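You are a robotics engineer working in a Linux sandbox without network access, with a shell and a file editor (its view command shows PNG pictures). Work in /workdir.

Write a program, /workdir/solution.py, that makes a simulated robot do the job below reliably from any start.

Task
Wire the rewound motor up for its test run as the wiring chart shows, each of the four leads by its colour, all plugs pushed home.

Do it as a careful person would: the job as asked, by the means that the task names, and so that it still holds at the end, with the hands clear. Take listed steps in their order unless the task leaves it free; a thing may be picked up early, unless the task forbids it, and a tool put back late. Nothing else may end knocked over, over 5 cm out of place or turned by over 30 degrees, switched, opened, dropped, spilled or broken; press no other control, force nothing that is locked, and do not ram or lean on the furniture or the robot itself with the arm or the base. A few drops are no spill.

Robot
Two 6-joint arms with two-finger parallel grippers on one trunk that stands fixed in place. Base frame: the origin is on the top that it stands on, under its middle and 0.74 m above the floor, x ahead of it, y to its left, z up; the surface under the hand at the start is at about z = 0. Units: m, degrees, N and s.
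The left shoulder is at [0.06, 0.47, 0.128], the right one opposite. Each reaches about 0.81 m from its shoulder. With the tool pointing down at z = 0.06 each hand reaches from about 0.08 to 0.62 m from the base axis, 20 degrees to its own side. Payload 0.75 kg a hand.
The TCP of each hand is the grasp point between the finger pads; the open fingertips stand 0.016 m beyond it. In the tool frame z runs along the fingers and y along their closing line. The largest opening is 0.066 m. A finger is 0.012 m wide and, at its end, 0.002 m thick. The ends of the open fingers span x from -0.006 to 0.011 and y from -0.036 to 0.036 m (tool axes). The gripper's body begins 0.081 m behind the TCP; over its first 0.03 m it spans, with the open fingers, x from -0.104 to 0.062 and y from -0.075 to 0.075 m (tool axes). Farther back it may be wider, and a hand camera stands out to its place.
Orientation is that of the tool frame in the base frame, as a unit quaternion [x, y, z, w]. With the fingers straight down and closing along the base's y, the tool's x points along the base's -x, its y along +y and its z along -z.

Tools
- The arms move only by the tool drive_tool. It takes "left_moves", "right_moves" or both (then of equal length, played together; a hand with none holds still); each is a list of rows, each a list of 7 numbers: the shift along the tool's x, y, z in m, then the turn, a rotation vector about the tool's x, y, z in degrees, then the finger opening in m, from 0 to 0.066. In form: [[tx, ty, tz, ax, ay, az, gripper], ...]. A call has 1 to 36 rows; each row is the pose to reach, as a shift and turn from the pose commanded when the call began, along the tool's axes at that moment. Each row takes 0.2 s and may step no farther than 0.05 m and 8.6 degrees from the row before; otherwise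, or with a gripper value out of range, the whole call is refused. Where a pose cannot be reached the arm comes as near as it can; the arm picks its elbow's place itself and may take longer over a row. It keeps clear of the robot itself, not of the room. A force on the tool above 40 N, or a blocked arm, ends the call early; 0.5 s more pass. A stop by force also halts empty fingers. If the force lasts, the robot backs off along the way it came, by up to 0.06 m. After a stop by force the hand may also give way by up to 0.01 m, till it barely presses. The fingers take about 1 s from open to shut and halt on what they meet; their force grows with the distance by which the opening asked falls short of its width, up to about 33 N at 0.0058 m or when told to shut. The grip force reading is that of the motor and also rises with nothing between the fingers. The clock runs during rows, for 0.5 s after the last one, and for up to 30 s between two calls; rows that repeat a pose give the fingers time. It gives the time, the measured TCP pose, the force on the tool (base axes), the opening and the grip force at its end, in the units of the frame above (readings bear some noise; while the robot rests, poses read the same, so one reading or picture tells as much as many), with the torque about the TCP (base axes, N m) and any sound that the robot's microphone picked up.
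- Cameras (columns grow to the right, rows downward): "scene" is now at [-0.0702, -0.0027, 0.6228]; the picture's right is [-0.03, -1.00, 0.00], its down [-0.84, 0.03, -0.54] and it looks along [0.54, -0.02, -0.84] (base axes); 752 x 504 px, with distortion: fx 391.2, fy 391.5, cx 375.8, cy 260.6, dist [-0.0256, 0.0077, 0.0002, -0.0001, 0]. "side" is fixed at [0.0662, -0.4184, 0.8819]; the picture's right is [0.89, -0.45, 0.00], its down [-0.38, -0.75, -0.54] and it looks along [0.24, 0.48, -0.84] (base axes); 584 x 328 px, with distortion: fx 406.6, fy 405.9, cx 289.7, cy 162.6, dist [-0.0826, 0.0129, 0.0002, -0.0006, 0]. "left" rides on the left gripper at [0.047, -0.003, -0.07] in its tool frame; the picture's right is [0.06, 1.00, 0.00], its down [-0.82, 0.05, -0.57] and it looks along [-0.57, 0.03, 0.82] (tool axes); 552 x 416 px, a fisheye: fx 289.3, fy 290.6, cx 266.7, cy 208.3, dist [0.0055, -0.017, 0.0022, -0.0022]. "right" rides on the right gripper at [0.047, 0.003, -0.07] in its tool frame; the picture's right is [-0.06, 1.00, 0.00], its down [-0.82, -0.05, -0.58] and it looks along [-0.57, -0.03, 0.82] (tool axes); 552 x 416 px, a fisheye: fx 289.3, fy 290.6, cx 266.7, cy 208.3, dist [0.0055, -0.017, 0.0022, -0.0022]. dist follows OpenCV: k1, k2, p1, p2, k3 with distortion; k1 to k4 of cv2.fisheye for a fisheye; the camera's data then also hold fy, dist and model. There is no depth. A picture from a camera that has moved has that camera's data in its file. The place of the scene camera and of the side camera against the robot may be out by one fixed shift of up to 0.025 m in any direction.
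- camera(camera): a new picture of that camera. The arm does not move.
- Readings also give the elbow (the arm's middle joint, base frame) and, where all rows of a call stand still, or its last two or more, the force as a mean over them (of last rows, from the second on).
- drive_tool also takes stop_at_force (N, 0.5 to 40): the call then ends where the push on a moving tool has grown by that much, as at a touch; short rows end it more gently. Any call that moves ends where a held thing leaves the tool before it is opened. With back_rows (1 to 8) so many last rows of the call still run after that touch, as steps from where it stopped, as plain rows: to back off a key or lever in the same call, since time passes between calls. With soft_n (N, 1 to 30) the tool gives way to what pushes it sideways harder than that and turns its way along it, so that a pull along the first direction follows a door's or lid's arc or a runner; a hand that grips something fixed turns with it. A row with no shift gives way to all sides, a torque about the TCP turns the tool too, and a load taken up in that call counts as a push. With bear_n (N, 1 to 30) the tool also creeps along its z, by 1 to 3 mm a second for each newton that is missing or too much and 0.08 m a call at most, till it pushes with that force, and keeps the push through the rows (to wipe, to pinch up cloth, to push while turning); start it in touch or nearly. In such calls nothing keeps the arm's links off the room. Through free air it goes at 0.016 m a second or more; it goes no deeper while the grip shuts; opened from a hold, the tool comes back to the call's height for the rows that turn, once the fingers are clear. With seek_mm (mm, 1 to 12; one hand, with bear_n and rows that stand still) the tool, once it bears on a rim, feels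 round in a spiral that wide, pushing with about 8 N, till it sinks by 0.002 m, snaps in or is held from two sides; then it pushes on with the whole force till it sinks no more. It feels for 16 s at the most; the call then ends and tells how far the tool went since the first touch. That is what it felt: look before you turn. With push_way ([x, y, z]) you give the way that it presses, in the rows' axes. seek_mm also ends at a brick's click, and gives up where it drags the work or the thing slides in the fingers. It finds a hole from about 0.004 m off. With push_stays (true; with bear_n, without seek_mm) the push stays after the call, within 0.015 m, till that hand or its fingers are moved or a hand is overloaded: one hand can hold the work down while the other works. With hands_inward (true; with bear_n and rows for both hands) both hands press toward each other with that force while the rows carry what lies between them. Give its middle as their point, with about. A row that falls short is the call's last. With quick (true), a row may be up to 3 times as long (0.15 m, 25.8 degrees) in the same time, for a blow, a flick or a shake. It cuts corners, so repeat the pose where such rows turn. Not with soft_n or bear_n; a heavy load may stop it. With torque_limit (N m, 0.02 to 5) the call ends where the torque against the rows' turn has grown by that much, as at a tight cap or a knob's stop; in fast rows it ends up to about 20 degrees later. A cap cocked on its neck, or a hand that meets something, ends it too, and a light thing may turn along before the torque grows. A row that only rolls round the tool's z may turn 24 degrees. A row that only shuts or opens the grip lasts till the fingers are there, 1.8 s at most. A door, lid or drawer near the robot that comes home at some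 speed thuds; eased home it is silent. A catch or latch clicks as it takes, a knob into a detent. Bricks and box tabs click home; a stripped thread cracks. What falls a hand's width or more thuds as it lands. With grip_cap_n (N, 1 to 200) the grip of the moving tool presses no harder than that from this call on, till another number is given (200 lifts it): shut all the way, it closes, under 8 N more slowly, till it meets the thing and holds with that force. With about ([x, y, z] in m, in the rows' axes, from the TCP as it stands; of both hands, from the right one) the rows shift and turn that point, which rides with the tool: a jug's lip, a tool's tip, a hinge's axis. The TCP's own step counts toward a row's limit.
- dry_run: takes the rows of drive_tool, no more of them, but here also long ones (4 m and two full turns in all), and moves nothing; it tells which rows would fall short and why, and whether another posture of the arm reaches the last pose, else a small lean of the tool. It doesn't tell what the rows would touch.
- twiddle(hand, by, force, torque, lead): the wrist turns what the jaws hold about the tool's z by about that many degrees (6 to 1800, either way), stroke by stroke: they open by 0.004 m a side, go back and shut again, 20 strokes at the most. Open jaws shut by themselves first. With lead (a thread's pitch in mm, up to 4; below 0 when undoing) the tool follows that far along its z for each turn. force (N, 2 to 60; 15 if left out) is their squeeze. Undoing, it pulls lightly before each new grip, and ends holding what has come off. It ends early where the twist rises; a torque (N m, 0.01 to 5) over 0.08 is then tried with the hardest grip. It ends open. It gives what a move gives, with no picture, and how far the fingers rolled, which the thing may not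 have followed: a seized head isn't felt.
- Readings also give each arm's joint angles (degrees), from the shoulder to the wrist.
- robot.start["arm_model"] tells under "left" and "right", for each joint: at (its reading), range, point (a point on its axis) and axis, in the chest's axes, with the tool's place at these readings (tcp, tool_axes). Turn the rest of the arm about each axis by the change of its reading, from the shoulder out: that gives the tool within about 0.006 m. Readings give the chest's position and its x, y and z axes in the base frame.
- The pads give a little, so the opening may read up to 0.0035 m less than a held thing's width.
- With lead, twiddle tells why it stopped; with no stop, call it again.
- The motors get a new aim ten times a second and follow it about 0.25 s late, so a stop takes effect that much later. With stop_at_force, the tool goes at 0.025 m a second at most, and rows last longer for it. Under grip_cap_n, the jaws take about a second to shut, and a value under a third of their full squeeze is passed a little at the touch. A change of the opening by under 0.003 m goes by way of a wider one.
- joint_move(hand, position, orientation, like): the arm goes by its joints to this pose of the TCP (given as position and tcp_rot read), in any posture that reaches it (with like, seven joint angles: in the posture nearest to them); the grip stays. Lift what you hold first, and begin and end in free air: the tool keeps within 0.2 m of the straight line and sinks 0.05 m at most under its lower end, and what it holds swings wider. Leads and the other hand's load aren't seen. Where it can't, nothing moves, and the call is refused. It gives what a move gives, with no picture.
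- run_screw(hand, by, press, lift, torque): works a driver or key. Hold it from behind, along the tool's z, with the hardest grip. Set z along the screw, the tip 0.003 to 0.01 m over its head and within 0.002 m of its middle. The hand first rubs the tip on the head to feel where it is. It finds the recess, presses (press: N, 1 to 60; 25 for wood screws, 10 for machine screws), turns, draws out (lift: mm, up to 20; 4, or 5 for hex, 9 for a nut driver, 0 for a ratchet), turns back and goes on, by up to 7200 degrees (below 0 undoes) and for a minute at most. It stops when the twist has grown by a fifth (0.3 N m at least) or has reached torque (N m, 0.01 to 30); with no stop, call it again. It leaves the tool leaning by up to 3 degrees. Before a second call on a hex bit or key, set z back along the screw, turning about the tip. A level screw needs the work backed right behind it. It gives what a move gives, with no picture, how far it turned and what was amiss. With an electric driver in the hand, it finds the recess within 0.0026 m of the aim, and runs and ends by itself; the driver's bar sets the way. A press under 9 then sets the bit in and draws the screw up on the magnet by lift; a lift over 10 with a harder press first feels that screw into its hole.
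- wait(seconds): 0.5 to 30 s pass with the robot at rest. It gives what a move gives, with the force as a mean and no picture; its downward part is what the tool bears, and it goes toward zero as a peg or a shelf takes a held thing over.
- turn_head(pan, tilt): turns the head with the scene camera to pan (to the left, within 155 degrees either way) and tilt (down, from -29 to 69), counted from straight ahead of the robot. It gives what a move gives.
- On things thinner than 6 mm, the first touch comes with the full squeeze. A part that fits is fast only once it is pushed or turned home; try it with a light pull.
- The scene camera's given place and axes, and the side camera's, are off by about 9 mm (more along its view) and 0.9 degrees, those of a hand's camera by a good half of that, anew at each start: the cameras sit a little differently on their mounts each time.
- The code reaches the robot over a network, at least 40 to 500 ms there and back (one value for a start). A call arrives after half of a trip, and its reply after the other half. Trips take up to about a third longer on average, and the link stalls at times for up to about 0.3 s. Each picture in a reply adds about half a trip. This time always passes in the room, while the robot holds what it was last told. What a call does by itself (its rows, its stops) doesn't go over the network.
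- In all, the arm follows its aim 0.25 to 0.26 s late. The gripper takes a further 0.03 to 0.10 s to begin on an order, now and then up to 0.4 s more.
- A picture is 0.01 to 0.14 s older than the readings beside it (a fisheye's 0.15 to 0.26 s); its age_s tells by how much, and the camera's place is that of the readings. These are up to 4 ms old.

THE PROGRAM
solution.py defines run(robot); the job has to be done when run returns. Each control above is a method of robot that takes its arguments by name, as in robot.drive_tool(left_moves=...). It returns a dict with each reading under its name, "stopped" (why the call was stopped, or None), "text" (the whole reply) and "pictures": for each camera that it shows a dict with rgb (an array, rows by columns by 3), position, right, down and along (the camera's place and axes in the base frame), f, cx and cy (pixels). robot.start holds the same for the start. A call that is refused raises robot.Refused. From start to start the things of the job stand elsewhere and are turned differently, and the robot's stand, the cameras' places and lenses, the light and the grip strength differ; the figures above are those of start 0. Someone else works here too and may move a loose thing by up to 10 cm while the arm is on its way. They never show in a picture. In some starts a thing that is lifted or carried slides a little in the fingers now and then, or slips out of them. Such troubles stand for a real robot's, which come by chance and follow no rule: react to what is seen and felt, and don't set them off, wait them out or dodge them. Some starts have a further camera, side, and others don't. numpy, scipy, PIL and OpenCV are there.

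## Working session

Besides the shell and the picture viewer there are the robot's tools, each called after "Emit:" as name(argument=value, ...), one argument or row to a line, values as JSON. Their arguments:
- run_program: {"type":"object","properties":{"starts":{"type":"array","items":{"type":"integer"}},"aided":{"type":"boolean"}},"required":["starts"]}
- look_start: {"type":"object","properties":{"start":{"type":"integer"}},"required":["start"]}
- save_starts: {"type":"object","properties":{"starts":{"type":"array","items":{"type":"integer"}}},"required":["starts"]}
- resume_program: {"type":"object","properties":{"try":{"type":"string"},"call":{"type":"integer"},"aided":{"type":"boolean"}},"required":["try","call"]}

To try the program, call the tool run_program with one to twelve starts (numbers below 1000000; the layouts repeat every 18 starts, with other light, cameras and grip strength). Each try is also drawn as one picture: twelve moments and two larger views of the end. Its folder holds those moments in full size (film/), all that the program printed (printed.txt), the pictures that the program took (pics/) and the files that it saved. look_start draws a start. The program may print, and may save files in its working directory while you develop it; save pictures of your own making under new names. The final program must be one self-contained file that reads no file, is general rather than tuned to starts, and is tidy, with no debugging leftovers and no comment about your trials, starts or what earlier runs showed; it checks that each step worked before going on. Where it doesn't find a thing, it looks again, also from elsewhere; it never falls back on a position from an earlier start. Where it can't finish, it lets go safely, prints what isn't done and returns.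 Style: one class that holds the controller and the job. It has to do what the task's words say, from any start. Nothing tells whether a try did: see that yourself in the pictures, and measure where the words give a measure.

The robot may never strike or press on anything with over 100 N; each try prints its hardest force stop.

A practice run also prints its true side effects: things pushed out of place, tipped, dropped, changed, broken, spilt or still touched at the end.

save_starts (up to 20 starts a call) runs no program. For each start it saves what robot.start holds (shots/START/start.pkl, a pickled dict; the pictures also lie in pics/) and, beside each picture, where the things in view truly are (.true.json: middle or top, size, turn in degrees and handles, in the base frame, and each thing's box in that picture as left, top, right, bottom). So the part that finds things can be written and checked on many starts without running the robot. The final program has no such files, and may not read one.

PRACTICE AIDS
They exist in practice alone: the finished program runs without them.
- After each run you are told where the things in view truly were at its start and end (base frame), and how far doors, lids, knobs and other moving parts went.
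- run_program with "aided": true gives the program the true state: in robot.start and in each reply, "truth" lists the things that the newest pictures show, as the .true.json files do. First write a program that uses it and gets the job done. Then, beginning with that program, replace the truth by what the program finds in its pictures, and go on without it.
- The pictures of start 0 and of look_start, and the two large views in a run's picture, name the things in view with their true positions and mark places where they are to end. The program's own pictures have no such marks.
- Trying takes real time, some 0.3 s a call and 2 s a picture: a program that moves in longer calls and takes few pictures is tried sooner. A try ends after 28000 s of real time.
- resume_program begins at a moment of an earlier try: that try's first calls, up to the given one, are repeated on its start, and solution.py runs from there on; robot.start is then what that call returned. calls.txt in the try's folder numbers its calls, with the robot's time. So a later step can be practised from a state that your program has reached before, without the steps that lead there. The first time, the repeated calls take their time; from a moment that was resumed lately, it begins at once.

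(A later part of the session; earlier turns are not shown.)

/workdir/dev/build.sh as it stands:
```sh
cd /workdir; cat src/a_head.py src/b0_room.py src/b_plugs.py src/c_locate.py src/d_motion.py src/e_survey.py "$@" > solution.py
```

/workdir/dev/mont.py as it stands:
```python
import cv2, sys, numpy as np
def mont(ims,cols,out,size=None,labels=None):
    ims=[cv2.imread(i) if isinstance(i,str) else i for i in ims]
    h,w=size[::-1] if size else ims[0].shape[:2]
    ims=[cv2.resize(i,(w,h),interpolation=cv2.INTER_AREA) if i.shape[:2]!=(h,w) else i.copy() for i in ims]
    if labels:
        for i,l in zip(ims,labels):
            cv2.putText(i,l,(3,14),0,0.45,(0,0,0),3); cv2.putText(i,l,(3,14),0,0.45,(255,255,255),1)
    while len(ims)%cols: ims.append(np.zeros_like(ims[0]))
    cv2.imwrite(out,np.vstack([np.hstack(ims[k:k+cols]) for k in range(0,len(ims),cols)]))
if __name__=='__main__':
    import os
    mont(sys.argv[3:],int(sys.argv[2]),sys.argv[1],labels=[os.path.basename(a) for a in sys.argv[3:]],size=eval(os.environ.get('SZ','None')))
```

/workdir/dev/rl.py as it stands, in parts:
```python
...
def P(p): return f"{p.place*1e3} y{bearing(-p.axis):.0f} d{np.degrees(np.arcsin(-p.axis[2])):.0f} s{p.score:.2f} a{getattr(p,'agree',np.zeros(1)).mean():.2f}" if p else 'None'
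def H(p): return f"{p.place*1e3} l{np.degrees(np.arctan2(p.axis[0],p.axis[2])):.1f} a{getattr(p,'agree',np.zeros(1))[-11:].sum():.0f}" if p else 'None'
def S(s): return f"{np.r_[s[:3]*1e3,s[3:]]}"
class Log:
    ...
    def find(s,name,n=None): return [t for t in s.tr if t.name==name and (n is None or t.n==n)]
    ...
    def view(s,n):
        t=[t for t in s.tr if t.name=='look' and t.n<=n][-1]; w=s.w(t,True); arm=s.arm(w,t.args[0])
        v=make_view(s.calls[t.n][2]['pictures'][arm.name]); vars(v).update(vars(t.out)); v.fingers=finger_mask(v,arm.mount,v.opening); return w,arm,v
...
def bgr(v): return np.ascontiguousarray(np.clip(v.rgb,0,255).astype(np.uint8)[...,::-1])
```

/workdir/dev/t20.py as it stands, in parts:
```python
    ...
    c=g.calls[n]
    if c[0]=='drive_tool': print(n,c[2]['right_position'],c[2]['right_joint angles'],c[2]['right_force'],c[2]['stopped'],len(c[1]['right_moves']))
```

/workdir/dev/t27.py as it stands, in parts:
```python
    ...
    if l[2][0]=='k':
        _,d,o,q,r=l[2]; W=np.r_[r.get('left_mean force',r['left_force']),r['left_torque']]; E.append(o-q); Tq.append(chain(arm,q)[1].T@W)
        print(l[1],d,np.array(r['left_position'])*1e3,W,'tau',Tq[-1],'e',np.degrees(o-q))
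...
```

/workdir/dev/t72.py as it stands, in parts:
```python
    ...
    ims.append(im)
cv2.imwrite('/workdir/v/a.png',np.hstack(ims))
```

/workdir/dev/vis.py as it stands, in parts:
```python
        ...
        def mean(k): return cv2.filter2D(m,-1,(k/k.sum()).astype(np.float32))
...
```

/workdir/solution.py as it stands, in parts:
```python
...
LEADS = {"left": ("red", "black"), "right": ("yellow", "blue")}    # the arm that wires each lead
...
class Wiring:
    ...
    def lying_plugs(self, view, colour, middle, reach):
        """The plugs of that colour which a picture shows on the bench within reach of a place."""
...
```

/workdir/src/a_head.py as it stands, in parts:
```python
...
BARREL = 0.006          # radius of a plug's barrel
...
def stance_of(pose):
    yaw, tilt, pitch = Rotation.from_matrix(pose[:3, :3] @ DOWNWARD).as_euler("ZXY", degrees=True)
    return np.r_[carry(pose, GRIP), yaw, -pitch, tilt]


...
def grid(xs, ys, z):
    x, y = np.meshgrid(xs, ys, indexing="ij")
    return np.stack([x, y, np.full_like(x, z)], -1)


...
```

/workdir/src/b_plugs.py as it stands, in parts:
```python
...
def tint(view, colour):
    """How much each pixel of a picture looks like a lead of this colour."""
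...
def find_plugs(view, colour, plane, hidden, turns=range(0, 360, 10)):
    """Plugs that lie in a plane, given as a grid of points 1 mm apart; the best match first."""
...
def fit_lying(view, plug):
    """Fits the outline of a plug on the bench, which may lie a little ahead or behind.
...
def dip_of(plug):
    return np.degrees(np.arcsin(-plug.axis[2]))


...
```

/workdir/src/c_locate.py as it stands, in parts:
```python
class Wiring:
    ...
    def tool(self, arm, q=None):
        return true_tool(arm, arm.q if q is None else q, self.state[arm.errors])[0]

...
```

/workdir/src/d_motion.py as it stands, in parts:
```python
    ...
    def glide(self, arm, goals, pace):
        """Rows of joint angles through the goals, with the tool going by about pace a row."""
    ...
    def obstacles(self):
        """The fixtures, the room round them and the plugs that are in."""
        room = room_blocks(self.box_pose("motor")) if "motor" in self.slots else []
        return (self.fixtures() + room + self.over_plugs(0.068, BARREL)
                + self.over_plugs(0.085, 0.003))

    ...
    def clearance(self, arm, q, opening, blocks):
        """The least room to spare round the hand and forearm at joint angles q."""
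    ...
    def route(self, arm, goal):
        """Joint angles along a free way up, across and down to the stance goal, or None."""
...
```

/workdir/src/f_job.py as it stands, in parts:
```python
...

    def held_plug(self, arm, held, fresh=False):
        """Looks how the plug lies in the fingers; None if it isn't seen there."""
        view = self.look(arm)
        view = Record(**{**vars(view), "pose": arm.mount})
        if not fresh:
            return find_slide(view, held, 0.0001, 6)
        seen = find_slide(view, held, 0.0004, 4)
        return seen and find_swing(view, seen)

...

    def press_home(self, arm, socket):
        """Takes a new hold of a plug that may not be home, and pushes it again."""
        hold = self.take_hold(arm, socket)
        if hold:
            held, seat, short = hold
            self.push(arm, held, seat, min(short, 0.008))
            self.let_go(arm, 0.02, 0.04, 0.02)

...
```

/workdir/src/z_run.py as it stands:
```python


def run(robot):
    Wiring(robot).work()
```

Emit:
run_program(
  starts=[60,62,66,75,78,79,81,84,1806,1813,63013,567899],
  aided=true,
)

```text
start 60: the program ran to its end; ended at 524 s after 394 calls; force stops 0; side effects: none; picture: runs/044_start60/film.png
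truly, at the start (base frame, m): red test lead middle [0.413, 0.247, 0.003]; red test plug middle [0.334, 0.319, 0.006], turned -126.0 degrees; red test plug middle [0.31, 0.285, 0.006], turned -126.0 degrees; black test lead middle [0.347, 0.415, 0.003]; black test plug middle [0.24, 0.427, 0.006], turned -85.0 degrees; black test plug middle [0.243, 0.386, 0.006], turned -85.0 degrees; yellow test lead middle [0.469, -0.358, 0.003]; yellow test plug middle [0.369, -0.317, 0.006], turned -101.0 degrees; yellow test plug middle [0.361, -0.358, 0.006], turned -101.0 degrees; blue test lead middle [0.297, -0.239, 0.003]; blue test plug middle [0.221, -0.162, 0.006], turned -124.0 degrees; blue test plug middle [0.197, -0.197, 0.006], turned -124.0 degrees; wiring chart middle [0.613, 0.024, 0.133], turned -89.0 degrees
truly, at the end (base frame, m): red test lead middle [0.311, 0.128, 0.103]; red test plug middle [0.285, 0.211, 0.052], turned -94.0 degrees; red test plug middle [0.272, 0.048, 0.052], turned -35.0 degrees; black test lead middle [0.31, 0.123, 0.14]; black test plug middle [0.272, 0.084, 0.052], turned -147.0 degrees; black test plug middle [0.285, 0.169, 0.052], turned -96.0 degrees; yellow test lead middle [0.308, -0.047, 0.133]; yellow test plug middle [0.283, -0.109, 0.052], turned -83.0 degrees; yellow test plug middle [0.272, 0.012, 0.052], turned -3.0 degrees; blue test lead middle [0.313, -0.087, 0.118]; blue test plug middle [0.272, -0.024, 0.052], turned -156.0 degrees; blue test plug middle [0.283, -0.151, 0.052], turned -94.0 degrees; slot insulator middle [0.231, 0.556, 0.028], turned 0.0 degrees; slot insulator middle [0.231, 0.59, 0.028], turned 0.0 degrees; knurled lock nut middle [0.315, 0.58, 0.007], turned -90.0 degrees; slot insulator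 middle [0.231, 0.624, 0.028], turned 0.0 degrees
All four leads are wired as the chart shows, and all plugs are home.
snapsnapsnapsnapsnapsnapsnapsnap

start 62: the program ran to its end; ended at 705 s after 540 calls; force stops 1, the hardest at 40 N; side effects: none; picture: runs/044_start62/film.png
truly, at the start (base frame, m): red test lead middle [0.418, 0.331, 0.003]; red test plug middle [0.31, 0.317, 0.006], turned -71.0 degrees; red test plug middle [0.323, 0.277, 0.006], turned -72.0 degrees; black test lead middle [0.278, 0.313, 0.003]; black test plug middle [0.172, 0.331, 0.006], turned -88.0 degrees; black test plug middle [0.173, 0.289, 0.006], turned -88.0 degrees; yellow test lead middle [0.399, -0.353, 0.003]; yellow test plug middle [0.302, -0.305, 0.006], turned -105.0 degrees; yellow test plug middle [0.29, -0.345, 0.006], turned -106.0 degrees; blue test lead middle [0.223, -0.263, 0.003]; blue test plug middle [0.146, -0.187, 0.006], turned -123.0 degrees; blue test plug middle [0.123, -0.222, 0.006], turned -123.0 degrees; wiring chart middle [0.562, 0.015, 0.133], turned -89.0 degrees
truly, at the end (base frame, m): red test lead middle [0.172, 0.11, 0.077]; red test plug middle [0.235, 0.211, 0.052], turned -122.0 degrees; red test plug middle [0.222, 0.048, 0.053], turned -61.0 degrees; black test lead middle [0.276, 0.117, 0.117]; black test plug middle [0.235, 0.169, 0.052], turned -96.0 degrees; black test plug middle [0.222, 0.084, 0.052], turned 22.0 degrees; yellow test lead middle [0.272, -0.043, 0.117]; yellow test plug middle [0.233, -0.109, 0.052], turned -84.0 degrees; yellow test plug middle [0.222, 0.012, 0.052], turned -20.0 degrees; blue test lead middle [0.266, -0.087, 0.109]; blue test plug middle [0.222, -0.024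, 0.052], turned -128.0 degrees; blue test plug middle [0.233, -0.151, 0.052], turned -81.0 degrees; slot insulator middle [0.181, 0.556, 0.028], turned 0.0 degrees; knurled lock nut middle [0.265, 0.58, 0.007], turned -90.0 degrees; slot insulator middle [0.181, 0.59, 0.028], turned 0.0 degrees; slot insulator middle [0.181, 0.624, 0.028], turned 0.0 degrees
All four leads are wired as the chart shows, and all plugs are home.
snapsnapsnapsnapsnapsnapsnapsnap

start 66: the program ran to its end; ended at 623 s after 419 calls; force stops 0; side effects: none; picture: runs/044_start66/film.png
truly, at the start (base frame, m): red test lead middle [0.348, 0.335, 0.003]; red test plug middle [0.24, 0.308, 0.006], turned -54.0 degrees; red test plug middle [0.265, 0.274, 0.006], turned -54.0 degrees; black test lead middle [0.409, 0.401, 0.003]; black test plug middle [0.302, 0.415, 0.006], turned -86.0 degrees; black test plug middle [0.305, 0.373, 0.006], turned -86.0 degrees; yellow test lead middle [0.273, -0.313, 0.003]; yellow test plug middle [0.17, -0.281, 0.006], turned -96.0 degrees; yellow test plug middle [0.165, -0.322, 0.006], turned -96.0 degrees; blue test lead middle [0.384, -0.271, 0.003]; blue test plug middle [0.288, -0.221, 0.006], turned -106.0 degrees; blue test plug middle [0.276, -0.261, 0.006], turned -106.0 degrees; wiring chart middle [0.604, -0.042, 0.133], turned -92.0 degrees
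truly, at the end (base frame, m): red test lead middle [0.329, 0.115, 0.108]; red test plug middle [0.285, 0.211, 0.052], turned -95.0 degrees; red test plug middle [0.272, 0.048, 0.052], turned -35.0 degrees; black test lead middle [0.31, 0.122, 0.14]; black test plug middle [0.272, 0.084, 0.052], turned -148.0 degrees; black test plug middle [0.285, 0.169, 0.052], turned -99.0 degrees; yellow test lead middle [0.305, -0.046, 0.135]; yellow test plug middle [0.283, -0.109, 0.052], turned -84.0 degrees; yellow test plug middle [0.272, 0.012, 0.052], turned -1.0 degrees; blue test lead middle [0.311, -0.08, 0.119]; blue test plug middle [0.272, -0.024, 0.052], turned -149.0 degrees; blue test plug middle [0.283, -0.151, 0.052], turned -84.0 degrees; black shaft collar middle [0.315, 0.65, 0.01], turned -90.0 degrees; insulator peg board middle [0.23, 0.658, 0.012], turned -90.0 degrees; wiring chart middle [0.604, -0.042, 0.133], turned -92.0 degrees
All four leads are wired as the chart shows, and all plugs are home.
snapsnapsnapsnapsnapsnapsnapsnap

start 75: the program ran to its end; ended at 561 s after 376 calls; force stops 0; side effects: none; picture: runs/044_start75/film.png
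truly, at the start (base frame, m): red test lead middle [0.47, 0.285, 0.003]; red test plug middle [0.361, 0.294, 0.006], turned -83.0 degrees; red test plug middle [0.366, 0.252, 0.006], turned -83.0 degrees; black test lead middle [0.384, 0.354, 0.003]; black test plug middle [0.29, 0.407, 0.006], turned -108.0 degrees; black test plug middle [0.277, 0.368, 0.006], turned -108.0 degrees; yellow test lead middle [0.243, -0.226, 0.003]; yellow test plug middle [0.135, -0.214, 0.006], turned -55.0 degrees; yellow test plug middle [0.159, -0.249, 0.006], turned -55.0 degrees; blue test lead middle [0.211, -0.144, 0.003]; blue test plug middle [0.131, -0.091, 0.006], turned -68.0 degrees; blue test plug middle [0.146, -0.13, 0.006], turned -68.0 degrees; wiring chart middle [0.612, -0.001, 0.133], turned -92.0 degrees
truly, at the end (base frame, m): red test lead middle [0.312, 0.126, 0.098]; red test plug middle [0.285, 0.211, 0.052], turned -85.0 degrees; red test plug middle [0.272, 0.048, 0.052], turned -10.0 degrees; black test lead middle [0.313, 0.123, 0.138]; black test plug middle [0.272, 0.084, 0.052], turned -150.0 degrees; black test plug middle [0.285, 0.169, 0.052], turned -97.0 degrees; yellow test lead middle [0.323, -0.037, 0.11]; yellow test plug middle [0.283, -0.109, 0.052], turned -82.0 degrees; yellow test plug middle [0.272, 0.012, 0.052], turned -23.0 degrees; blue test lead middle [0.263, -0.122, 0.08]; blue test plug middle [0.272, -0.024, 0.052], turned -109.0 degrees; blue test plug middle [0.283, -0.151, 0.052], turned -83.0 degrees; slot insulator middle [0.231, 0.556, 0.028], turned 0.0 degrees; black shaft collar middle [0.315, 0.65, 0.01], turned -90.0 degrees; insulator peg board middle [0.23, 0.658, 0.012], turned -90.0 degrees
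All four leads are wired as the chart shows, and all plugs are home.
snapsnapsnapsnapsnapsnapsnapsnap

start 78: the program ran to its end; ended at 519 s after 395 calls; force stops 0; side effects: none; picture: runs/044_start78/film.png
truly, at the start (base frame, m): red test lead middle [0.413, 0.247, 0.003]; red test plug middle [0.334, 0.319, 0.006], turned -126.0 degrees; red test plug middle [0.31, 0.285, 0.006], turned -126.0 degrees; black test lead middle [0.347, 0.415, 0.003]; black test plug middle [0.24, 0.427, 0.006], turned -85.0 degrees; black test plug middle [0.243, 0.386, 0.006], turned -85.0 degrees; yellow test lead middle [0.469, -0.358, 0.003]; yellow test plug middle [0.369, -0.317, 0.006], turned -101.0 degrees; yellow test plug middle [0.361, -0.358, 0.006], turned -101.0 degrees; blue test lead middle [0.297, -0.239, 0.003]; blue test plug middle [0.221, -0.162, 0.006], turned -124.0 degrees; blue test plug middle [0.197, -0.197, 0.006], turned -124.0 degrees; wiring chart middle [0.613, 0.024, 0.133], turned -89.0 degrees
truly, at the end (base frame, m): red test lead middle [0.311, 0.128, 0.104]; red test plug middle [0.285, 0.211, 0.052], turned -96.0 degrees; red test plug middle [0.272, 0.048, 0.052], turned -38.0 degrees; black test lead middle [0.309, 0.123, 0.141]; black test plug middle [0.272, 0.084, 0.052], turned -148.0 degrees; black test plug middle [0.285, 0.169, 0.052], turned -99.0 degrees; yellow test lead middle [0.309, -0.047, 0.133]; yellow test plug middle [0.283, -0.109, 0.052], turned -81.0 degrees; yellow test plug middle [0.272, 0.012, 0.052], turned -16.0 degrees; blue test lead middle [0.312, -0.086, 0.119]; blue test plug middle [0.272, -0.024, 0.052], turned -137.0 degrees; blue test plug middle [0.283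, -0.151, 0.052], turned -93.0 degrees; knurled lock nut middle [0.315, 0.58, 0.007], turned -90.0 degrees; slot insulator middle [0.231, 0.658, 0.028], turned 0.0 degrees; black shaft collar middle [0.315, 0.65, 0.01], turned -90.0 degrees; insulator peg board middle [0.23, 0.658, 0.012], turned -90.0 degrees
All four leads are wired as the chart shows, and all plugs are home.
snapsnapsnapsnapsnapsnapsnapsnap

start 79: the program ran to its end; ended at 698 s after 475 calls; force stops 0; side effects: none; picture: runs/044_start79/film.png
truly, at the start (base frame, m): red test lead middle [0.224, 0.237, 0.004]; red test plug middle [0.156, 0.228, 0.006], turned -118.0 degrees; red test plug middle [0.136, 0.191, 0.006], turned -118.0 degrees; black test lead middle [0.314, 0.31, 0.003]; black test plug middle [0.208, 0.288, 0.006], turned -67.0 degrees; black test plug middle [0.225, 0.249, 0.006], turned -67.0 degrees; yellow test lead middle [0.438, -0.281, 0.003]; yellow test plug middle [0.341, -0.331, 0.006], turned -52.0 degrees; yellow test plug middle [0.367, -0.364, 0.006], turned -52.0 degrees; blue test lead middle [0.382, -0.225, 0.003]; blue test plug middle [0.286, -0.227, 0.006], turned -56.0 degrees; blue test plug middle [0.309, -0.262, 0.006], turned -56.0 degrees; wiring chart middle [0.613, -0.027, 0.133], turned -90.0 degrees
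truly, at the end (base frame, m): red test lead middle [0.258, 0.151, 0.065]; red test plug middle [0.285, 0.211, 0.052], turned -94.0 degrees; red test plug middle [0.272, 0.048, 0.052], turned -75.0 degrees; black test lead middle [0.325, 0.144, 0.114]; black test plug middle [0.285, 0.169, 0.052], turned -89.0 degrees; black test plug middle [0.272, 0.084, 0.052], turned 10.0 degrees; yellow test lead middle [0.305, -0.047, 0.135]; yellow test plug middle [0.283, -0.109, 0.052], turned -82.0 degrees; yellow test plug middle [0.272, 0.012, 0.052], turned -5.0 degrees; blue test lead middle [0.271, -0.068, 0.137]; blue test plug middle [0.283, -0.151, 0.052], turned -95.0 degrees; blue test plug middle [0.272, -0.024, 0.052], turned 72.0 degrees; slot insulator middle [0.231, 0.556, 0.028], turned 0.0 degrees; slot insulator middle [0.231, 0.59, 0.028], turned 0.0 degrees; knurled lock nut middle [0.315, 0.58, 0.007], turned -90.0 degrees; slot insulator middle [0.231, 0.624, 0.028], turned 0.0 degrees
All four leads are wired as the chart shows, and all plugs are home.
snapsnapsnappopsnapsnapsnapsnapsnapsnap

start 81: the program ran to its end; ended at 544 s after 396 calls; force stops 0; side effects: none; picture: runs/044_start81/film.png
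truly, at the start (base frame, m): red test lead middle [0.425, 0.264, 0.003]; red test plug middle [0.324, 0.302, 0.006], turned -99.0 degrees; red test plug middle [0.317, 0.261, 0.006], turned -99.0 degrees; black test lead middle [0.276, 0.327, 0.003]; black test plug middle [0.185, 0.359, 0.006], turned -118.0 degrees; black test plug middle [0.165, 0.322, 0.006], turned -118.0 degrees; yellow test lead middle [0.459, -0.4, 0.003]; yellow test plug middle [0.384, -0.322, 0.006], turned -125.0 degrees; yellow test plug middle [0.36, -0.356, 0.006], turned -125.0 degrees; blue test lead middle [0.289, -0.201, 0.003]; blue test plug middle [0.179, -0.19, 0.006], turned -72.0 degrees; blue test plug middle [0.192, -0.23, 0.006], turned -72.0 degrees; wiring chart middle [0.609, 0.036, 0.133], turned -90.0 degrees
truly, at the end (base frame, m): red test lead middle [0.311, 0.126, 0.107]; red test plug middle [0.285, 0.211, 0.052], turned -85.0 degrees; red test plug middle [0.272, 0.048, 0.052], turned -16.0 degrees; black test lead middle [0.267, 0.121, 0.147]; black test plug middle [0.272, 0.084, 0.052], turned -72.0 degrees; black test plug middle [0.285, 0.169, 0.052], turned -96.0 degrees; yellow test lead middle [0.306, -0.047, 0.135]; yellow test plug middle [0.283, -0.109, 0.052], turned -72.0 degrees; yellow test plug middle [0.272, 0.012, 0.052], turned -9.0 degrees; blue test lead middle [0.306, -0.083, 0.133]; blue test plug middle [0.283, -0.151, 0.052], turned -76.0 degrees; blue test plug middle [0.272, -0.024, 0.052], turned -36.0 degrees; slot insulator middle [0.231, 0.556, 0.028], turned 0.0 degrees; slot insulator middle [0.231, 0.59, 0.028], turned 0.0 degrees; knurled lock nut middle [0.315, 0.58, 0.007], turned -90.0 degrees; slot insulator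 middle [0.231, 0.624, 0.028], turned 0.0 degrees
All four leads are wired as the chart shows, and all plugs are home.
snapsnapsnapsnapsnapsnapsnapsnap

start 84: the program ran to its end; ended at 548 s after 424 calls; force stops 0; side effects: none; picture: runs/044_start84/film.png
truly, at the start (base frame, m): red test lead middle [0.348, 0.335, 0.003]; red test plug middle [0.24, 0.308, 0.006], turned -54.0 degrees; red test plug middle [0.265, 0.274, 0.006], turned -54.0 degrees; black test lead middle [0.409, 0.401, 0.003]; black test plug middle [0.302, 0.415, 0.006], turned -86.0 degrees; black test plug middle [0.305, 0.373, 0.006], turned -86.0 degrees; yellow test lead middle [0.273, -0.313, 0.003]; yellow test plug middle [0.17, -0.281, 0.006], turned -96.0 degrees; yellow test plug middle [0.165, -0.322, 0.006], turned -96.0 degrees; blue test lead middle [0.384, -0.271, 0.003]; blue test plug middle [0.288, -0.221, 0.006], turned -106.0 degrees; blue test plug middle [0.276, -0.261, 0.006], turned -106.0 degrees; wiring chart middle [0.604, -0.042, 0.133], turned -92.0 degrees
truly, at the end (base frame, m): red test lead middle [0.312, 0.12, 0.091]; red test plug middle [0.285, 0.211, 0.052], turned -94.0 degrees; red test plug middle [0.272, 0.048, 0.052], turned -26.0 degrees; black test lead middle [0.311, 0.123, 0.139]; black test plug middle [0.272, 0.084, 0.052], turned -147.0 degrees; black test plug middle [0.285, 0.169, 0.052], turned -95.0 degrees; yellow test lead middle [0.32, -0.045, 0.108]; yellow test plug middle [0.272, 0.012, 0.052], turned -170.0 degrees; yellow test plug middle [0.283, -0.109, 0.052], turned -84.0 degrees; blue test lead middle [0.316, -0.08, 0.11]; blue test plug middle [0.272, -0.024, 0.052], turned -149.0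 degrees; blue test plug middle [0.283, -0.151, 0.052], turned -93.0 degrees; knurled lock nut middle [0.315, 0.58, 0.007], turned -90.0 degrees; slot insulator middle [0.231, 0.658, 0.028], turned 0.0 degrees; black shaft collar middle [0.315, 0.65, 0.01], turned -90.0 degrees; insulator peg board middle [0.23, 0.658, 0.012], turned -90.0 degrees
All four leads are wired as the chart shows, and all plugs are home.
snapsnapsnapsnapsnapsnapsnapsnap

start 1806: the program ran to its end; ended at 510 s after 386 calls; force stops 0; side effects: none; picture: runs/044_start1806/film.png
truly, at the start (base frame, m): red test lead middle [0.413, 0.247, 0.003]; red test plug middle [0.334, 0.319, 0.006], turned -126.0 degrees; red test plug middle [0.31, 0.285, 0.006], turned -126.0 degrees; black test lead middle [0.347, 0.415, 0.003]; black test plug middle [0.24, 0.427, 0.006], turned -85.0 degrees; black test plug middle [0.243, 0.386, 0.006], turned -85.0 degrees; yellow test lead middle [0.469, -0.358, 0.003]; yellow test plug middle [0.369, -0.317, 0.006], turned -101.0 degrees; yellow test plug middle [0.361, -0.358, 0.006], turned -101.0 degrees; blue test lead middle [0.297, -0.239, 0.003]; blue test plug middle [0.221, -0.162, 0.006], turned -124.0 degrees; blue test plug middle [0.197, -0.197, 0.006], turned -124.0 degrees; wiring chart middle [0.613, 0.024, 0.133], turned -89.0 degrees
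truly, at the end (base frame, m): red test lead middle [0.311, 0.128, 0.101]; red test plug middle [0.285, 0.211, 0.052], turned -99.0 degrees; red test plug middle [0.272, 0.048, 0.052], turned -38.0 degrees; black test lead middle [0.308, 0.123, 0.141]; black test plug middle [0.272, 0.084, 0.052], turned -149.0 degrees; black test plug middle [0.285, 0.169, 0.052], turned -95.0 degrees; yellow test lead middle [0.309, -0.047, 0.133]; yellow test plug middle [0.283, -0.109, 0.052], turned -85.0 degrees; yellow test plug middle [0.272, 0.012, 0.052], turned -13.0 degrees; blue test lead middle [0.313, -0.087, 0.119]; blue test plug middle [0.272, -0.024, 0.052], turned -157.0 degrees; blue test plug middle [0.283, -0.151, 0.052], turned -94.0 degrees; slot insulator middle [0.231, 0.556, 0.028], turned 0.0 degrees; slot insulator middle [0.231, 0.59, 0.028], turned 0.0 degrees; knurled lock nut middle [0.315, 0.58, 0.007], turned -90.0 degrees; slot insulator middle [0.231, 0.624, 0.028], turned 0.0 degrees
All four leads are wired as the chart shows, and all plugs are home.
snapsnapsnapsnapsnapsnapsnapsnap

start 1813: the program ran to its end; ended at 451 s after 359 calls; force stops 0; side effects: none; picture: runs/044_start1813/film.png
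truly, at the start (base frame, m): red test lead middle [0.218, 0.265, 0.003]; red test plug middle [0.11, 0.265, 0.006], turned -80.0 degrees; red test plug middle [0.117, 0.224, 0.006], turned -74.0 degrees; black test lead middle [0.283, 0.353, 0.003]; black test plug middle [0.176, 0.364, 0.006], turned -85.0 degrees; black test plug middle [0.179, 0.323, 0.006], turned -85.0 degrees; yellow test lead middle [0.287, -0.385, 0.003]; yellow test plug middle [0.205, -0.314, 0.006], turned -120.0 degrees; yellow test plug middle [0.184, -0.35, 0.006], turned -120.0 degrees; blue test lead middle [0.319, -0.226, 0.003]; blue test plug middle [0.211, -0.22, 0.006], turned -82.0 degrees; blue test plug middle [0.217, -0.262, 0.006], turned -82.0 degrees; wiring chart middle [0.565, -0.007, 0.133], turned -91.0 degrees
truly, at the end (base frame, m): red test lead middle [0.259, 0.127, 0.119]; red test plug middle [0.222, 0.048, 0.052], turned -165.0 degrees; red test plug middle [0.235, 0.211, 0.052], turned -102.0 degrees; black test lead middle [0.256, 0.124, 0.143]; black test plug middle [0.222, 0.084, 0.052], turned -153.0 degrees; black test plug middle [0.235, 0.169, 0.052], turned -98.0 degrees; yellow test lead middle [0.257, -0.046, 0.134]; yellow test plug middle [0.233, -0.109, 0.052], turned -84.0 degrees; yellow test plug middle [0.222, 0.012, 0.052], turned -2.0 degrees; blue test lead middle [0.262, -0.082, 0.118]; blue test plug middle [0.222, -0.024, 0.052], turned -158.0 degrees; blue test plug middle [0.233, -0.151, 0.052], turned -82.0 degrees; wiring chart middle [0.565, -0.007, 0.133], turned -91.0 degrees
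All four leads are wired as the chart shows, and all plugs are home.
snapsnapsnapsnapsnapsnapsnapsnap

start 63013: the program ran to its end; ended at 507 s after 412 calls; force stops 0; side effects: none; picture: runs/044_start63013/film.png
truly, at the start (base frame, m): red test lead middle [0.218, 0.265, 0.003]; red test plug middle [0.11, 0.265, 0.006], turned -80.0 degrees; red test plug middle [0.117, 0.224, 0.006], turned -74.0 degrees; black test lead middle [0.283, 0.353, 0.003]; black test plug middle [0.176, 0.364, 0.006], turned -85.0 degrees; black test plug middle [0.179, 0.323, 0.006], turned -85.0 degrees; yellow test lead middle [0.287, -0.385, 0.003]; yellow test plug middle [0.205, -0.314, 0.006], turned -120.0 degrees; yellow test plug middle [0.184, -0.35, 0.006], turned -120.0 degrees; blue test lead middle [0.319, -0.226, 0.003]; blue test plug middle [0.211, -0.22, 0.006], turned -82.0 degrees; blue test plug middle [0.217, -0.262, 0.006], turned -82.0 degrees; wiring chart middle [0.565, -0.007, 0.133], turned -91.0 degrees; slot insulator middle [0.181, 0.556, 0.028], turned 0.0 degrees
truly, at the end (base frame, m): red test lead middle [0.259, 0.126, 0.12]; red test plug middle [0.222, 0.048, 0.052], turned -164.0 degrees; red test plug middle [0.235, 0.211, 0.052], turned -95.0 degrees; black test lead middle [0.254, 0.123, 0.143]; black test plug middle [0.222, 0.084, 0.052], turned -149.0 degrees; black test plug middle [0.235, 0.169, 0.052], turned -101.0 degrees; yellow test lead middle [0.257, -0.047, 0.134]; yellow test plug middle [0.233, -0.109, 0.052], turned -86.0 degrees; yellow test plug middle [0.222, 0.012, 0.052], turned -12.0 degrees; blue test lead middle [0.261, -0.081, 0.119]; blue test plug middle [0.222,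 -0.024, 0.052], turned -168.0 degrees; blue test plug middle [0.233, -0.151, 0.052], turned -88.0 degrees; slot insulator middle [0.181, 0.556, 0.028], turned 0.0 degrees; knurled lock nut middle [0.265, 0.58, 0.007], turned -90.0 degrees; slot insulator middle [0.181, 0.59, 0.028], turned 0.0 degrees; black shaft collar middle [0.265, 0.65, 0.01], turned -90.0 degrees
All four leads are wired as the chart shows, and all plugs are home.
snapsnapsnapsnapsnapsnapsnapsnap

start 567899: the program ran to its end; ended at 567 s after 415 calls; force stops 0; side effects: none; picture: runs/044_start567899/film.png
truly, at the start (base frame, m): red test lead middle [0.307, 0.279, 0.003]; red test plug middle [0.201, 0.299, 0.006], turned -90.0 degrees; red test plug middle [0.201, 0.257, 0.006], turned -90.0 degrees; black test lead middle [0.435, 0.387, 0.003]; black test plug middle [0.331, 0.42, 0.006], turned -96.0 degrees; black test plug middle [0.327, 0.378, 0.006], turned -96.0 degrees; yellow test lead middle [0.325, -0.296, 0.003]; yellow test plug middle [0.221, -0.326, 0.006], turned -63.0 degrees; yellow test plug middle [0.24, -0.363, 0.006], turned -63.0 degrees; blue test lead middle [0.356, -0.203, 0.016]; blue test plug middle [0.253, -0.236, 0.006], turned -51.0 degrees; blue test plug middle [0.279, -0.268, 0.006], turned -51.0 degrees; wiring chart middle [0.613, -0.088, 0.133], turned -91.0 degrees
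truly, at the end (base frame, m): red test lead middle [0.312, 0.126, 0.117]; red test plug middle [0.272, 0.048, 0.052], turned -164.0 degrees; red test plug middle [0.285, 0.211, 0.052], turned -96.0 degrees; black test lead middle [0.311, 0.122, 0.14]; black test plug middle [0.272, 0.084, 0.052], turned -144.0 degrees; black test plug middle [0.285, 0.169, 0.052], turned -98.0 degrees; yellow test lead middle [0.324, -0.049, 0.113]; yellow test plug middle [0.283, -0.109, 0.052], turned -78.0 degrees; yellow test plug middle [0.272, 0.012, 0.052], turned -41.0 degrees; blue test lead middle [0.313, -0.084, 0.107]; blue test plug middle [0.272, -0.024, 0.052], turned -148.0 degrees; blue test plug middle [0.283, -0.151, 0.052], turned -86.0 degrees; slot insulator middle [0.231, 0.59, 0.028], turned 0.0 degrees; knurled lock nut middle [0.315, 0.58, 0.007], turned -90.0 degrees; slot insulator middle [0.231, 0.624, 0.028], turned 0.0 degrees; slot insulator middle [0.231, 0.658, 0.028], turned 0.0 degrees
All four leads are wired as the chart shows, and all plugs are home.
snapsnapsnapsnapsnappopsnapsnapsnapsnap
```

```bash
cd /workdir && sh dev/build.sh src/f_job.py src/z_run.py && cd dev && cat > t78.py <<'E'
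from rl import *
for run in sum((runs(a) for a in sys.argv[1:]),[]):
    g=Log(run); ins=g.find('plug_in')
    for t in g.find('pick'):
        p=[x for x in g.find('pinch') if t.n0<=x.n0<t.n]; gr=p[0].args[1] if p else t.args[1]
        if dip_of(gr.plug)>8 or not t.out:
            i=[x for x in ins if x.n0==t.n]; s=''
            if i:
                hs=[x.out for x in g.find('held_plug') if i[0].n0<x.n<=i[0].n]
                s=f"in {i[0].out} {H(hs[-1]) if hs else ''} pushes {[x.n-x.n0 for x in g.find('push') if i[0].n0<x.n<=i[0].n]}"
            print(run[9:],t.n0,t.n,gr.plug.colour,P(gr.plug),np.round(gr.stance[3:]),'pinch',p[0].out if p else '-',H(t.out),s)
    for name in('hoist','reseat','press_home'):
        for t in g.find(name): print(run[9:],t.n0,t.n,name)
    for n,c in enumerate(g.calls):
        if isinstance(c[2],dict) and c[2].get('stopped'): print(run[9:],n,'STOP',c[2]['stopped'],[t.name for t in g.tr if t.n0<n<=t.n],c[2]['left_force'],c[2]['right_force'])
E
python3 t78.py 044
```

```text
60 60 72 red [295.  270.2  14.4] y-62 d26 s1.00 a0.94 [-62.  -9.   0.] pinch True [ 2.9  0.3 12.4] l52.8 a10 in True [ 2.9  0.1 12.4] l52.8 a11 pushes [13]
60 311 326 blue [ 218.3 -175.1    6. ] y-4 d0 s0.80 a0.91 [-4.  0.  0.] pinch True None 
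62 62 76 red [292.5 265.4  18.4] y-96 d33 s0.65 a0.97 [-96.  -2.   0.] pinch True [ 3.9  0.2 12.6] l45.6 a10 in True [ 4.   0.1 12.7] l45.6 a10 pushes [15]
62 240 244 black [216.2 262.4   6.1] y-22 d-0 s0.95 a0.74 [-22.  -0. -30.] pinch - None 
62 246 250 black [215.2 263.9   6.2] y-21 d0 s0.78 a0.86 [-21.   0. -30.] pinch - None 
62 252 273 black [217.3 262.2   5.2] y-22 d-0 s0.52 a0.49 [-22.  -0. -30.] pinch True None 
62 197 234 reseat
62 104 123 press_home
62 174 193 press_home
62 482 502 press_home
62 519 537 press_home
62 104 STOP stopped in row 12 (left hand): the force on the tool passed its limit at 40 N (the readings are from after the stop); the commanded pose is now the measured one ['travel', 'shortfall', 'secure', 'wire'] [4.9, 4.1, -2.9] [0.1, -0.5, 0.5]
66 367 379 blue [ 275.8 -198.9   17. ] y42 d38 s0.50 a0.91 [42. 18.  0.] pinch True [ 4.6  0.3 12.1] l71.3 a10 in True [ 4.6  0.2 12.2] l71.3 a10 pushes [13]
66 90 128 reseat
66 66 86 press_home
75 63 76 red [331.9 259.3  22.1] y-76 d52 s0.62 a0.97 [-76.  17.   0.] pinch True [ 3.9  0.2 12.9] l56.1 a11 in True [ 4.  -0.1 13.1] l56.1 a10 pushes [17]
75 222 241 yellow [ 164.6 -250.2    7.3] y36 d1 s0.80 a0.89 [ 36. -29.   0.] pinch True None 
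75 319 330 blue [ 191.5 -145.9   10.6] y20 d20 s1.00 a0.97 [ 20. -15.   0.] pinch True [ 2.7 -0.1 11.6] l56.2 a11 in True [ 2.7 -0.  11.6] l56.2 a7 pushes [16]
78 63 75 red [295.5 270.6  13.5] y-60 d29 s1.00 a0.86 [-60.  -6.   0.] pinch True [ 3.   0.2 12.4] l54.5 a10 in True [ 3.1  0.1 12.5] l54.5 a10 pushes [15]
79 198 200 black [238.1 243.7   6.2] y-5 d2 s0.65 a0.94 [ -5.   2. -30.] pinch - None 
79 202 204 black [238.2 243.8   6.1] y-5 d2 s0.62 a0.97 [ -5.   2. -30.] pinch - None 
79 206 208 black [238.1 243.7   6.1] y-4 d2 s0.73 a0.97 [ -4.   2. -30.] pinch - None 
79 234 238 hoist
79 161 194 reseat
79 139 157 press_home
81 65 80 red [309.2 253.1  22.3] y-50 d52 s0.44 a0.89 [-50.  17.   0.] pinch True [ 2.8  0.3 12.9] l56.7 a10 in True [ 2.8  0.1 12.9] l56.7 a6 pushes [17]
81 323 340 blue [ 191.9 -240.6    6.1] y11 d1 s1.00 a0.89 [ 11. -34.   0.] pinch True None 
81 109 123 press_home
84 58 69 red [265.6 257.6  20.5] y-49 d49 s0.79 a0.97 [-49.  14.   0.] pinch True [ 2.1  0.3 12.4] l57.9 a6 in True None pushes [17]
84 197 199 yellow [ 169.7 -281.8    6. ] y-7 d0 s0.55 a0.97 [ -7. -35.   0.] pinch - None 
84 201 203 yellow [ 163.3 -324.2    6.1] y-7 d0 s0.78 a0.91 [ -7. -35.   0.] pinch - None 
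84 209 211 yellow [ 174.1 -282.2    6.1] y-9 d0 s0.69 a0.51 [ -9. -35.   0.] pinch - None 
84 364 366 blue [ 270.8 -197.9    5.8] y49 d-0 s0.75 a0.97 [49. -0. 30.] pinch - None 
84 368 380 blue [ 270.6 -200.1   20.4] y43 d49 s0.90 a0.91 [43. 14.  0.] pinch True [ 3.8 -0.1 12.3] l58.7 a7 in True [ 3.6  0.  12.2] l58.7 a7 pushes [17]
84 98 112 press_home
1806 61 73 red [296.7 271.6  12. ] y-61 d25 s0.80 a0.94 [-61. -10.   0.] pinch True [ 5.9  0.1 11.9] l53.0 a10 in True [ 6.1  0.1 12. ] l53.0 a10 pushes [13]
1806 311 329 blue [ 221.1 -175.9    4.5] y-5 d-6 s0.84 a0.86 [-5. -6. 10.] pinch True None 
63013 379 392 press_home
567899 217 219 yellow [ 277.3 -291.2    5.9] y54 d0 s0.82 a0.94 [ 54. -20.   0.] pinch - None 
567899 225 227 yellow [ 277.  -291.7    6. ] y54 d-1 s0.98 a0.83 [ 54. -21.   0.] pinch - None 
567899 255 259 hoist
```

```bash
cd /workdir/dev && cat > t79.py <<'E'
from rl import *
g=Log('044_start62'); t=[t for t in g.find('travel') if t.n0<104<=t.n][0]; w=g.w(t); arm=w.arms[0]
print(S(stance_of(w.tool(arm))),'->',S(t.args[0][1]),'after',S(stance_of(g.w(t,True).tool(g.w(t,True).arms[0]))))
way=w.route(arm,t.args[0][1]); rows=w.glide(arm,way,0.035)
for i,q in enumerate(rows): print(i+1,S(stance_of(w.tool(arm,q))),np.degrees(q),round(1e3*w.clearance(arm,q,0.03,w.obstacles()),1))
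print([(x.name,x.n0,x.n) for x in g.tr if 96<x.n<=106])
ims=[bgr(g.view(n)[2]) for n in (103,106)]
g=Log('044_start84'); 
for n in (199,203):
    w,arm,v=g.view(n); ims.append(bgr(v)); t=g.find('scan',n)[0]; mid=t.args[1]; steps=np.arange(-0.1,0.1,0.001)
    print(n,[P(fit_lying(v,p)) for p in find_plugs(v,'yellow',grid(mid[0]+steps,mid[1]+steps,BARREL),v.fingers)[:3]])
cv2.imwrite('/workdir/v/a.png',cv2.resize(np.hstack(ims),None,fx=.75,fy=.75,interpolation=cv2.INTER_AREA))
E
python3 t79.py
```

```text
[175.4  83.6 105.9 -34.4  28.3   0. ] -> [162.6  53.9 140.    0.   15.    0. ] after [188.5  80.2 116.7 -10.1  19.5   5.1]
1 [174.7  81.4 108.4 -31.9  27.3  -0. ] [ 83.    1.2 112.9 -22.4  46.9  60.9] 44.4
2 [173.6  79.3 110.8 -29.5  26.4   0. ] [ 83.3   2.1 110.9 -21.5  49.3  62.3] 45.5
3 [172.8  77.2 113.2 -27.   25.4  -0. ] [ 83.3   3.  108.9 -20.6  51.7  63.7] 46.5
4 [171.8  75.1 115.7 -24.6  24.5   0. ] [ 83.4   3.9 106.9 -19.7  54.   65.1] 45.3
5 [171.   72.9 118.1 -22.1  23.5  -0. ] [ 83.4   4.8 105.  -18.7  56.1  66.5] 43.9
6 [169.9  70.9 120.5 -19.7  22.6   0. ] [ 83.4   5.7 103.  -17.8  58.3  67.9] 43.4
7 [169.1  68.7 123.  -17.2  21.6  -0. ] [ 83.3   6.6 101.  -16.8  60.4  69.4] 44.1
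8 [168.1  66.6 125.4 -14.7  20.7   0. ] [ 83.2   7.5  99.1 -15.9  62.4  70.8] 45.6
9 [167.3  64.5 127.8 -12.3  19.7  -0. ] [ 83.1   8.4  97.2 -14.9  64.3  72.3] 48.2
10 [166.3  62.4 130.3  -9.8  18.8   0. ] [ 82.9   9.3  95.3 -13.9  66.2  73.8] 51.3
11 [165.4  60.3 132.7  -7.4  17.8  -0. ] [ 82.7  10.1  93.5 -13.   68.   75.3] 51.7
12 [164.4  58.2 135.1  -4.9  16.9   0. ] [ 82.5  10.9  91.6 -12.   69.8  76.9] 51.0
13 [163.6  56.  137.6  -2.4  15.9  -0. ] [ 82.3  11.7  89.9 -11.   71.4  78.5] 51.0
14 [162.6  53.9 140.    0.   15.   -0. ] [ 82.   12.5  88.1 -10.   73.   80.1] 48.8
[('bear', 96, 97), ('push', 82, 97), ('enter', 81, 97), ('insert', 79, 99), ('plug_in', 76, 99), ('travel', 99, 100), ('look', 100, 101), ('travel', 101, 102), ('look', 102, 103), ('travel', 103, 103), ('travel', 103, 104), ('shortfall', 99, 104), ('travel', 104, 105), ('look', 105, 106)]
199 []
203 []
```

View /workdir/v/a.png

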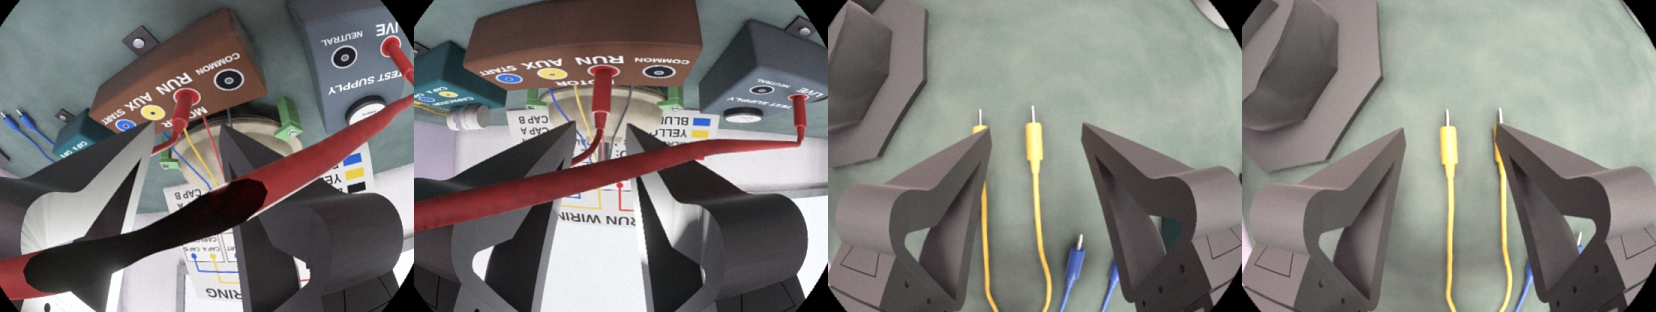

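```bash
cd /workdir/dev && cat > t80.py <<'E'
from rl import *
g=Log('044_start62')
ns=[t.n for t in g.find('look') if 60<=t.n<=101]; print(ns)
ims=[cv2.resize(bgr(g.view(n)[2]),(345,260),interpolation=cv2.INTER_AREA) for n in ns[-8:]]
cv2.imwrite('/workdir/v/a.png',np.vstack([np.hstack(ims[:4]),np.hstack(ims[4:])]))
for t in g.find('travel'):
    if 60<=t.n<=101: print(t.n,S(t.args[0][1]))
g=Log('044_start84'); w,arm,v=g.view(199); print(v.rgb[195,262:288:2].astype(int).tolist(),v.balance,(tint(v,'yellow')[195,262:288:2]*100).round())
E
python3 t80.py
```

```text
[60, 62, 64, 66, 68, 76, 79, 81, 101]
61 [333.5 292.1 198.9  -0.  -20.    0. ]
63 [286.7 262.4  65.4 -91.8   1.5   0. ]
65 [289.6 263.6  43.7 -85.6  18.9   0. ]
67 [289.8 258.6  25.9 -88.2   0.4   0. ]
69 [292.4 264.6  34.4 -96.2  -1.6   0. ]
78 [174.8  58.4 105.8  -7.1  45.6   0. ]
100 [164.8  66.8  90.  -15.   42.    0. ]
[[140, 140, 129], [185, 163, 120], [244, 202, 102], [255, 225, 110], [255, 242, 137], [255, 253, 164], [255, 255, 198], [255, 255, 209], [255, 255, 187], [254, 254, 171], [255, 254, 165], [254, 235, 154], [176, 166, 127]] [0.9 1.  1. ] [ 0. 20. 50. 57. 44. 25.  7.  3. 11. 19. 24. 32. 16.]
```

View /workdir/v/a.png

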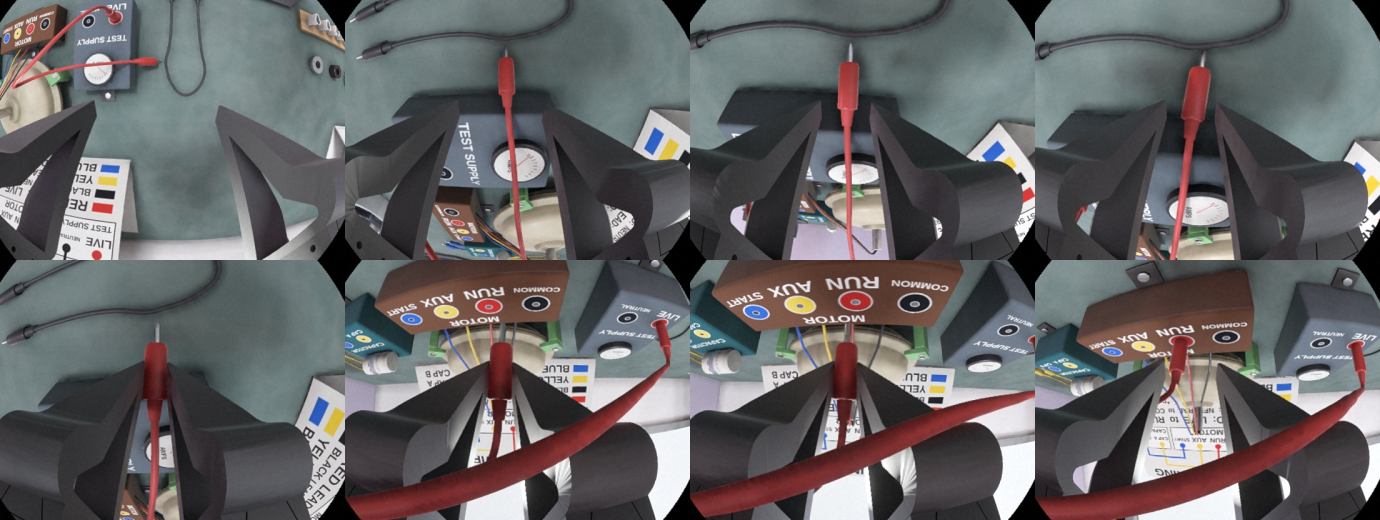

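```bash
cd /workdir/dev && cat > t81.py <<'E'
from rl import *
g=Log('044_start62'); t=g.find('travel',78)[0]; w=g.w(t); arm=w.arms[0]
for q in w.route(arm,t.args[0][1])[::3]: print(S(stance_of(w.tool(arm,q))))
n=0
for run in runs('0'):
    if int(run[:3])<17: continue
    hits=[]; n+=1
    for p in sorted(glob.glob(f'/workdir/runs/{run}/pics/*t.png')):
        im=cv2.imread(p,cv2.IMREAD_REDUCED_COLOR_4)[60:].astype(float)+12; b,g_,r=np.log(im).transpose(2,0,1)
        a=max((r-np.maximum(g_,b)>0.55).mean(),(np.minimum(r,g_)-b>0.6).mean(),(b-np.maximum(r,g_)>0.45).mean())
        if a>0.06: hits.append(os.path.basename(p)[:5])
    if hits: print(run,len(hits),hits[:6])
print(n)
E
python3 t81.py
```

```text
[293.2 265.2  71.7 -95.9  -1.7   0. ]
[280.7 243.4  91.7 -86.6   3.2   0. ]
[262.  210.8  94.2 -72.6  10.7   0. ]
[243.3 178.1  96.6 -58.5  18.2   0. ]
[224.6 145.5  99.1 -44.5  25.7   0. ]
[205.9 112.8 101.6 -30.5  33.1   0. ]
[187.2  80.2 104.1 -16.4  40.6   0. ]
024_start75 2 ['104_l', '106_l']
024_start79 1 ['550_r']
026_start180007 1 ['570_r']
026_start360008 3 ['105_l', '107_l', '135_l']
032_start1807 2 ['492_r', '494_r']
032_start3607 2 ['467_r', '469_r']
037_start2707 1 ['661_r']
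038_start2714 2 ['404_r', '406_r']
041_start63007 1 ['500_r']
044_start62 7 ['095_l', '098_l', '121_l', '123_l', '127_l', '148_l']
142
```

```bash
cd /workdir/dev && cat > t82.py <<'E'
from rl import *
import solution as N
old=N.tint
def new(view,colour):
    v=Record(**vars(view)); v.rgb=view.rgb*(1+0.6*(view.rgb/255)**10); return old(v,colour)
tot=[0,0]
for run in sum((runs(a) for a in sys.argv[1:]),[]):
    g=Log(run)
    for t in g.find('scan'):
        w=g.w(t); w2,arm,v=g.view(t.n); w2.last_seen=w.last_seen
        if (v.rgb.max(-1)>235).mean()<0.002: continue
        for c in LEADS[arm.name]:
            r=[]
            for f in (old,new):
                N.tint=f; r.append(w2.lying_plugs(v,c,*t.args[1:]))
            tot[0]+=len(r[0]); tot[1]+=len(r[1])
            if len(r[0])!=len(r[1]): print(run[4:],t.n,c,[round(float(p.score),2) for p in r[0]],[P(p) for p in r[1]])
print(tot)
E
time python3 t82.py 044
```

```text
start84 193 yellow [] ['[ 167.4 -280.     6.1] y-7 d2 s1.00 a0.97', '[ 162.2 -321.8    6.1] y-7 d1 s0.99 a0.97']
start84 199 yellow [] ['[ 168.8 -282.1    6.1] y-7 d1 s1.00 a1.00']
start84 201 yellow [0.78] ['[ 168.5 -282.4    6.1] y-8 d1 s0.95 a0.97', '[ 163.3 -324.2    6.2] y-7 d0 s0.93 a1.00']
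start84 203 yellow [] ['[ 163.1 -323.3    5.7] y-7 d1 s0.95 a1.00']
start84 205 yellow [] ['[ 164.1 -323.9    6.1] y-7 d1 s1.00 a0.97', '[ 169.3 -281.8    6.2] y-7 d1 s1.00 a1.00']
start84 207 yellow [] ['[ 163.6 -322.3    6.1] y-7 d2 s1.00 a1.00', '[ 168.8 -280.7    6. ] y-7 d1 s0.95 a1.00']
start84 211 yellow [] ['[ 168.2 -281.9    5.8] y-7 d1 s1.00 a1.00']
start84 213 yellow [] ['[ 169.4 -282.1    6.1] y-7 d1 s1.00 a0.97', '[ 164.  -324.1    6.1] y-7 d1 s0.99 a1.00']
start84 255 yellow [] ['[ 213.2 -215.5    5.7] y25 d-0 s0.89 a0.97']
start84 257 yellow [] ['[ 213.5 -215.5    5.8] y25 d0 s0.87 a1.00']
start1806 216 blue [0.74] []
[264, 277]
real	3m17.959s
user	3m18.007s
sys	0m0.768s
```

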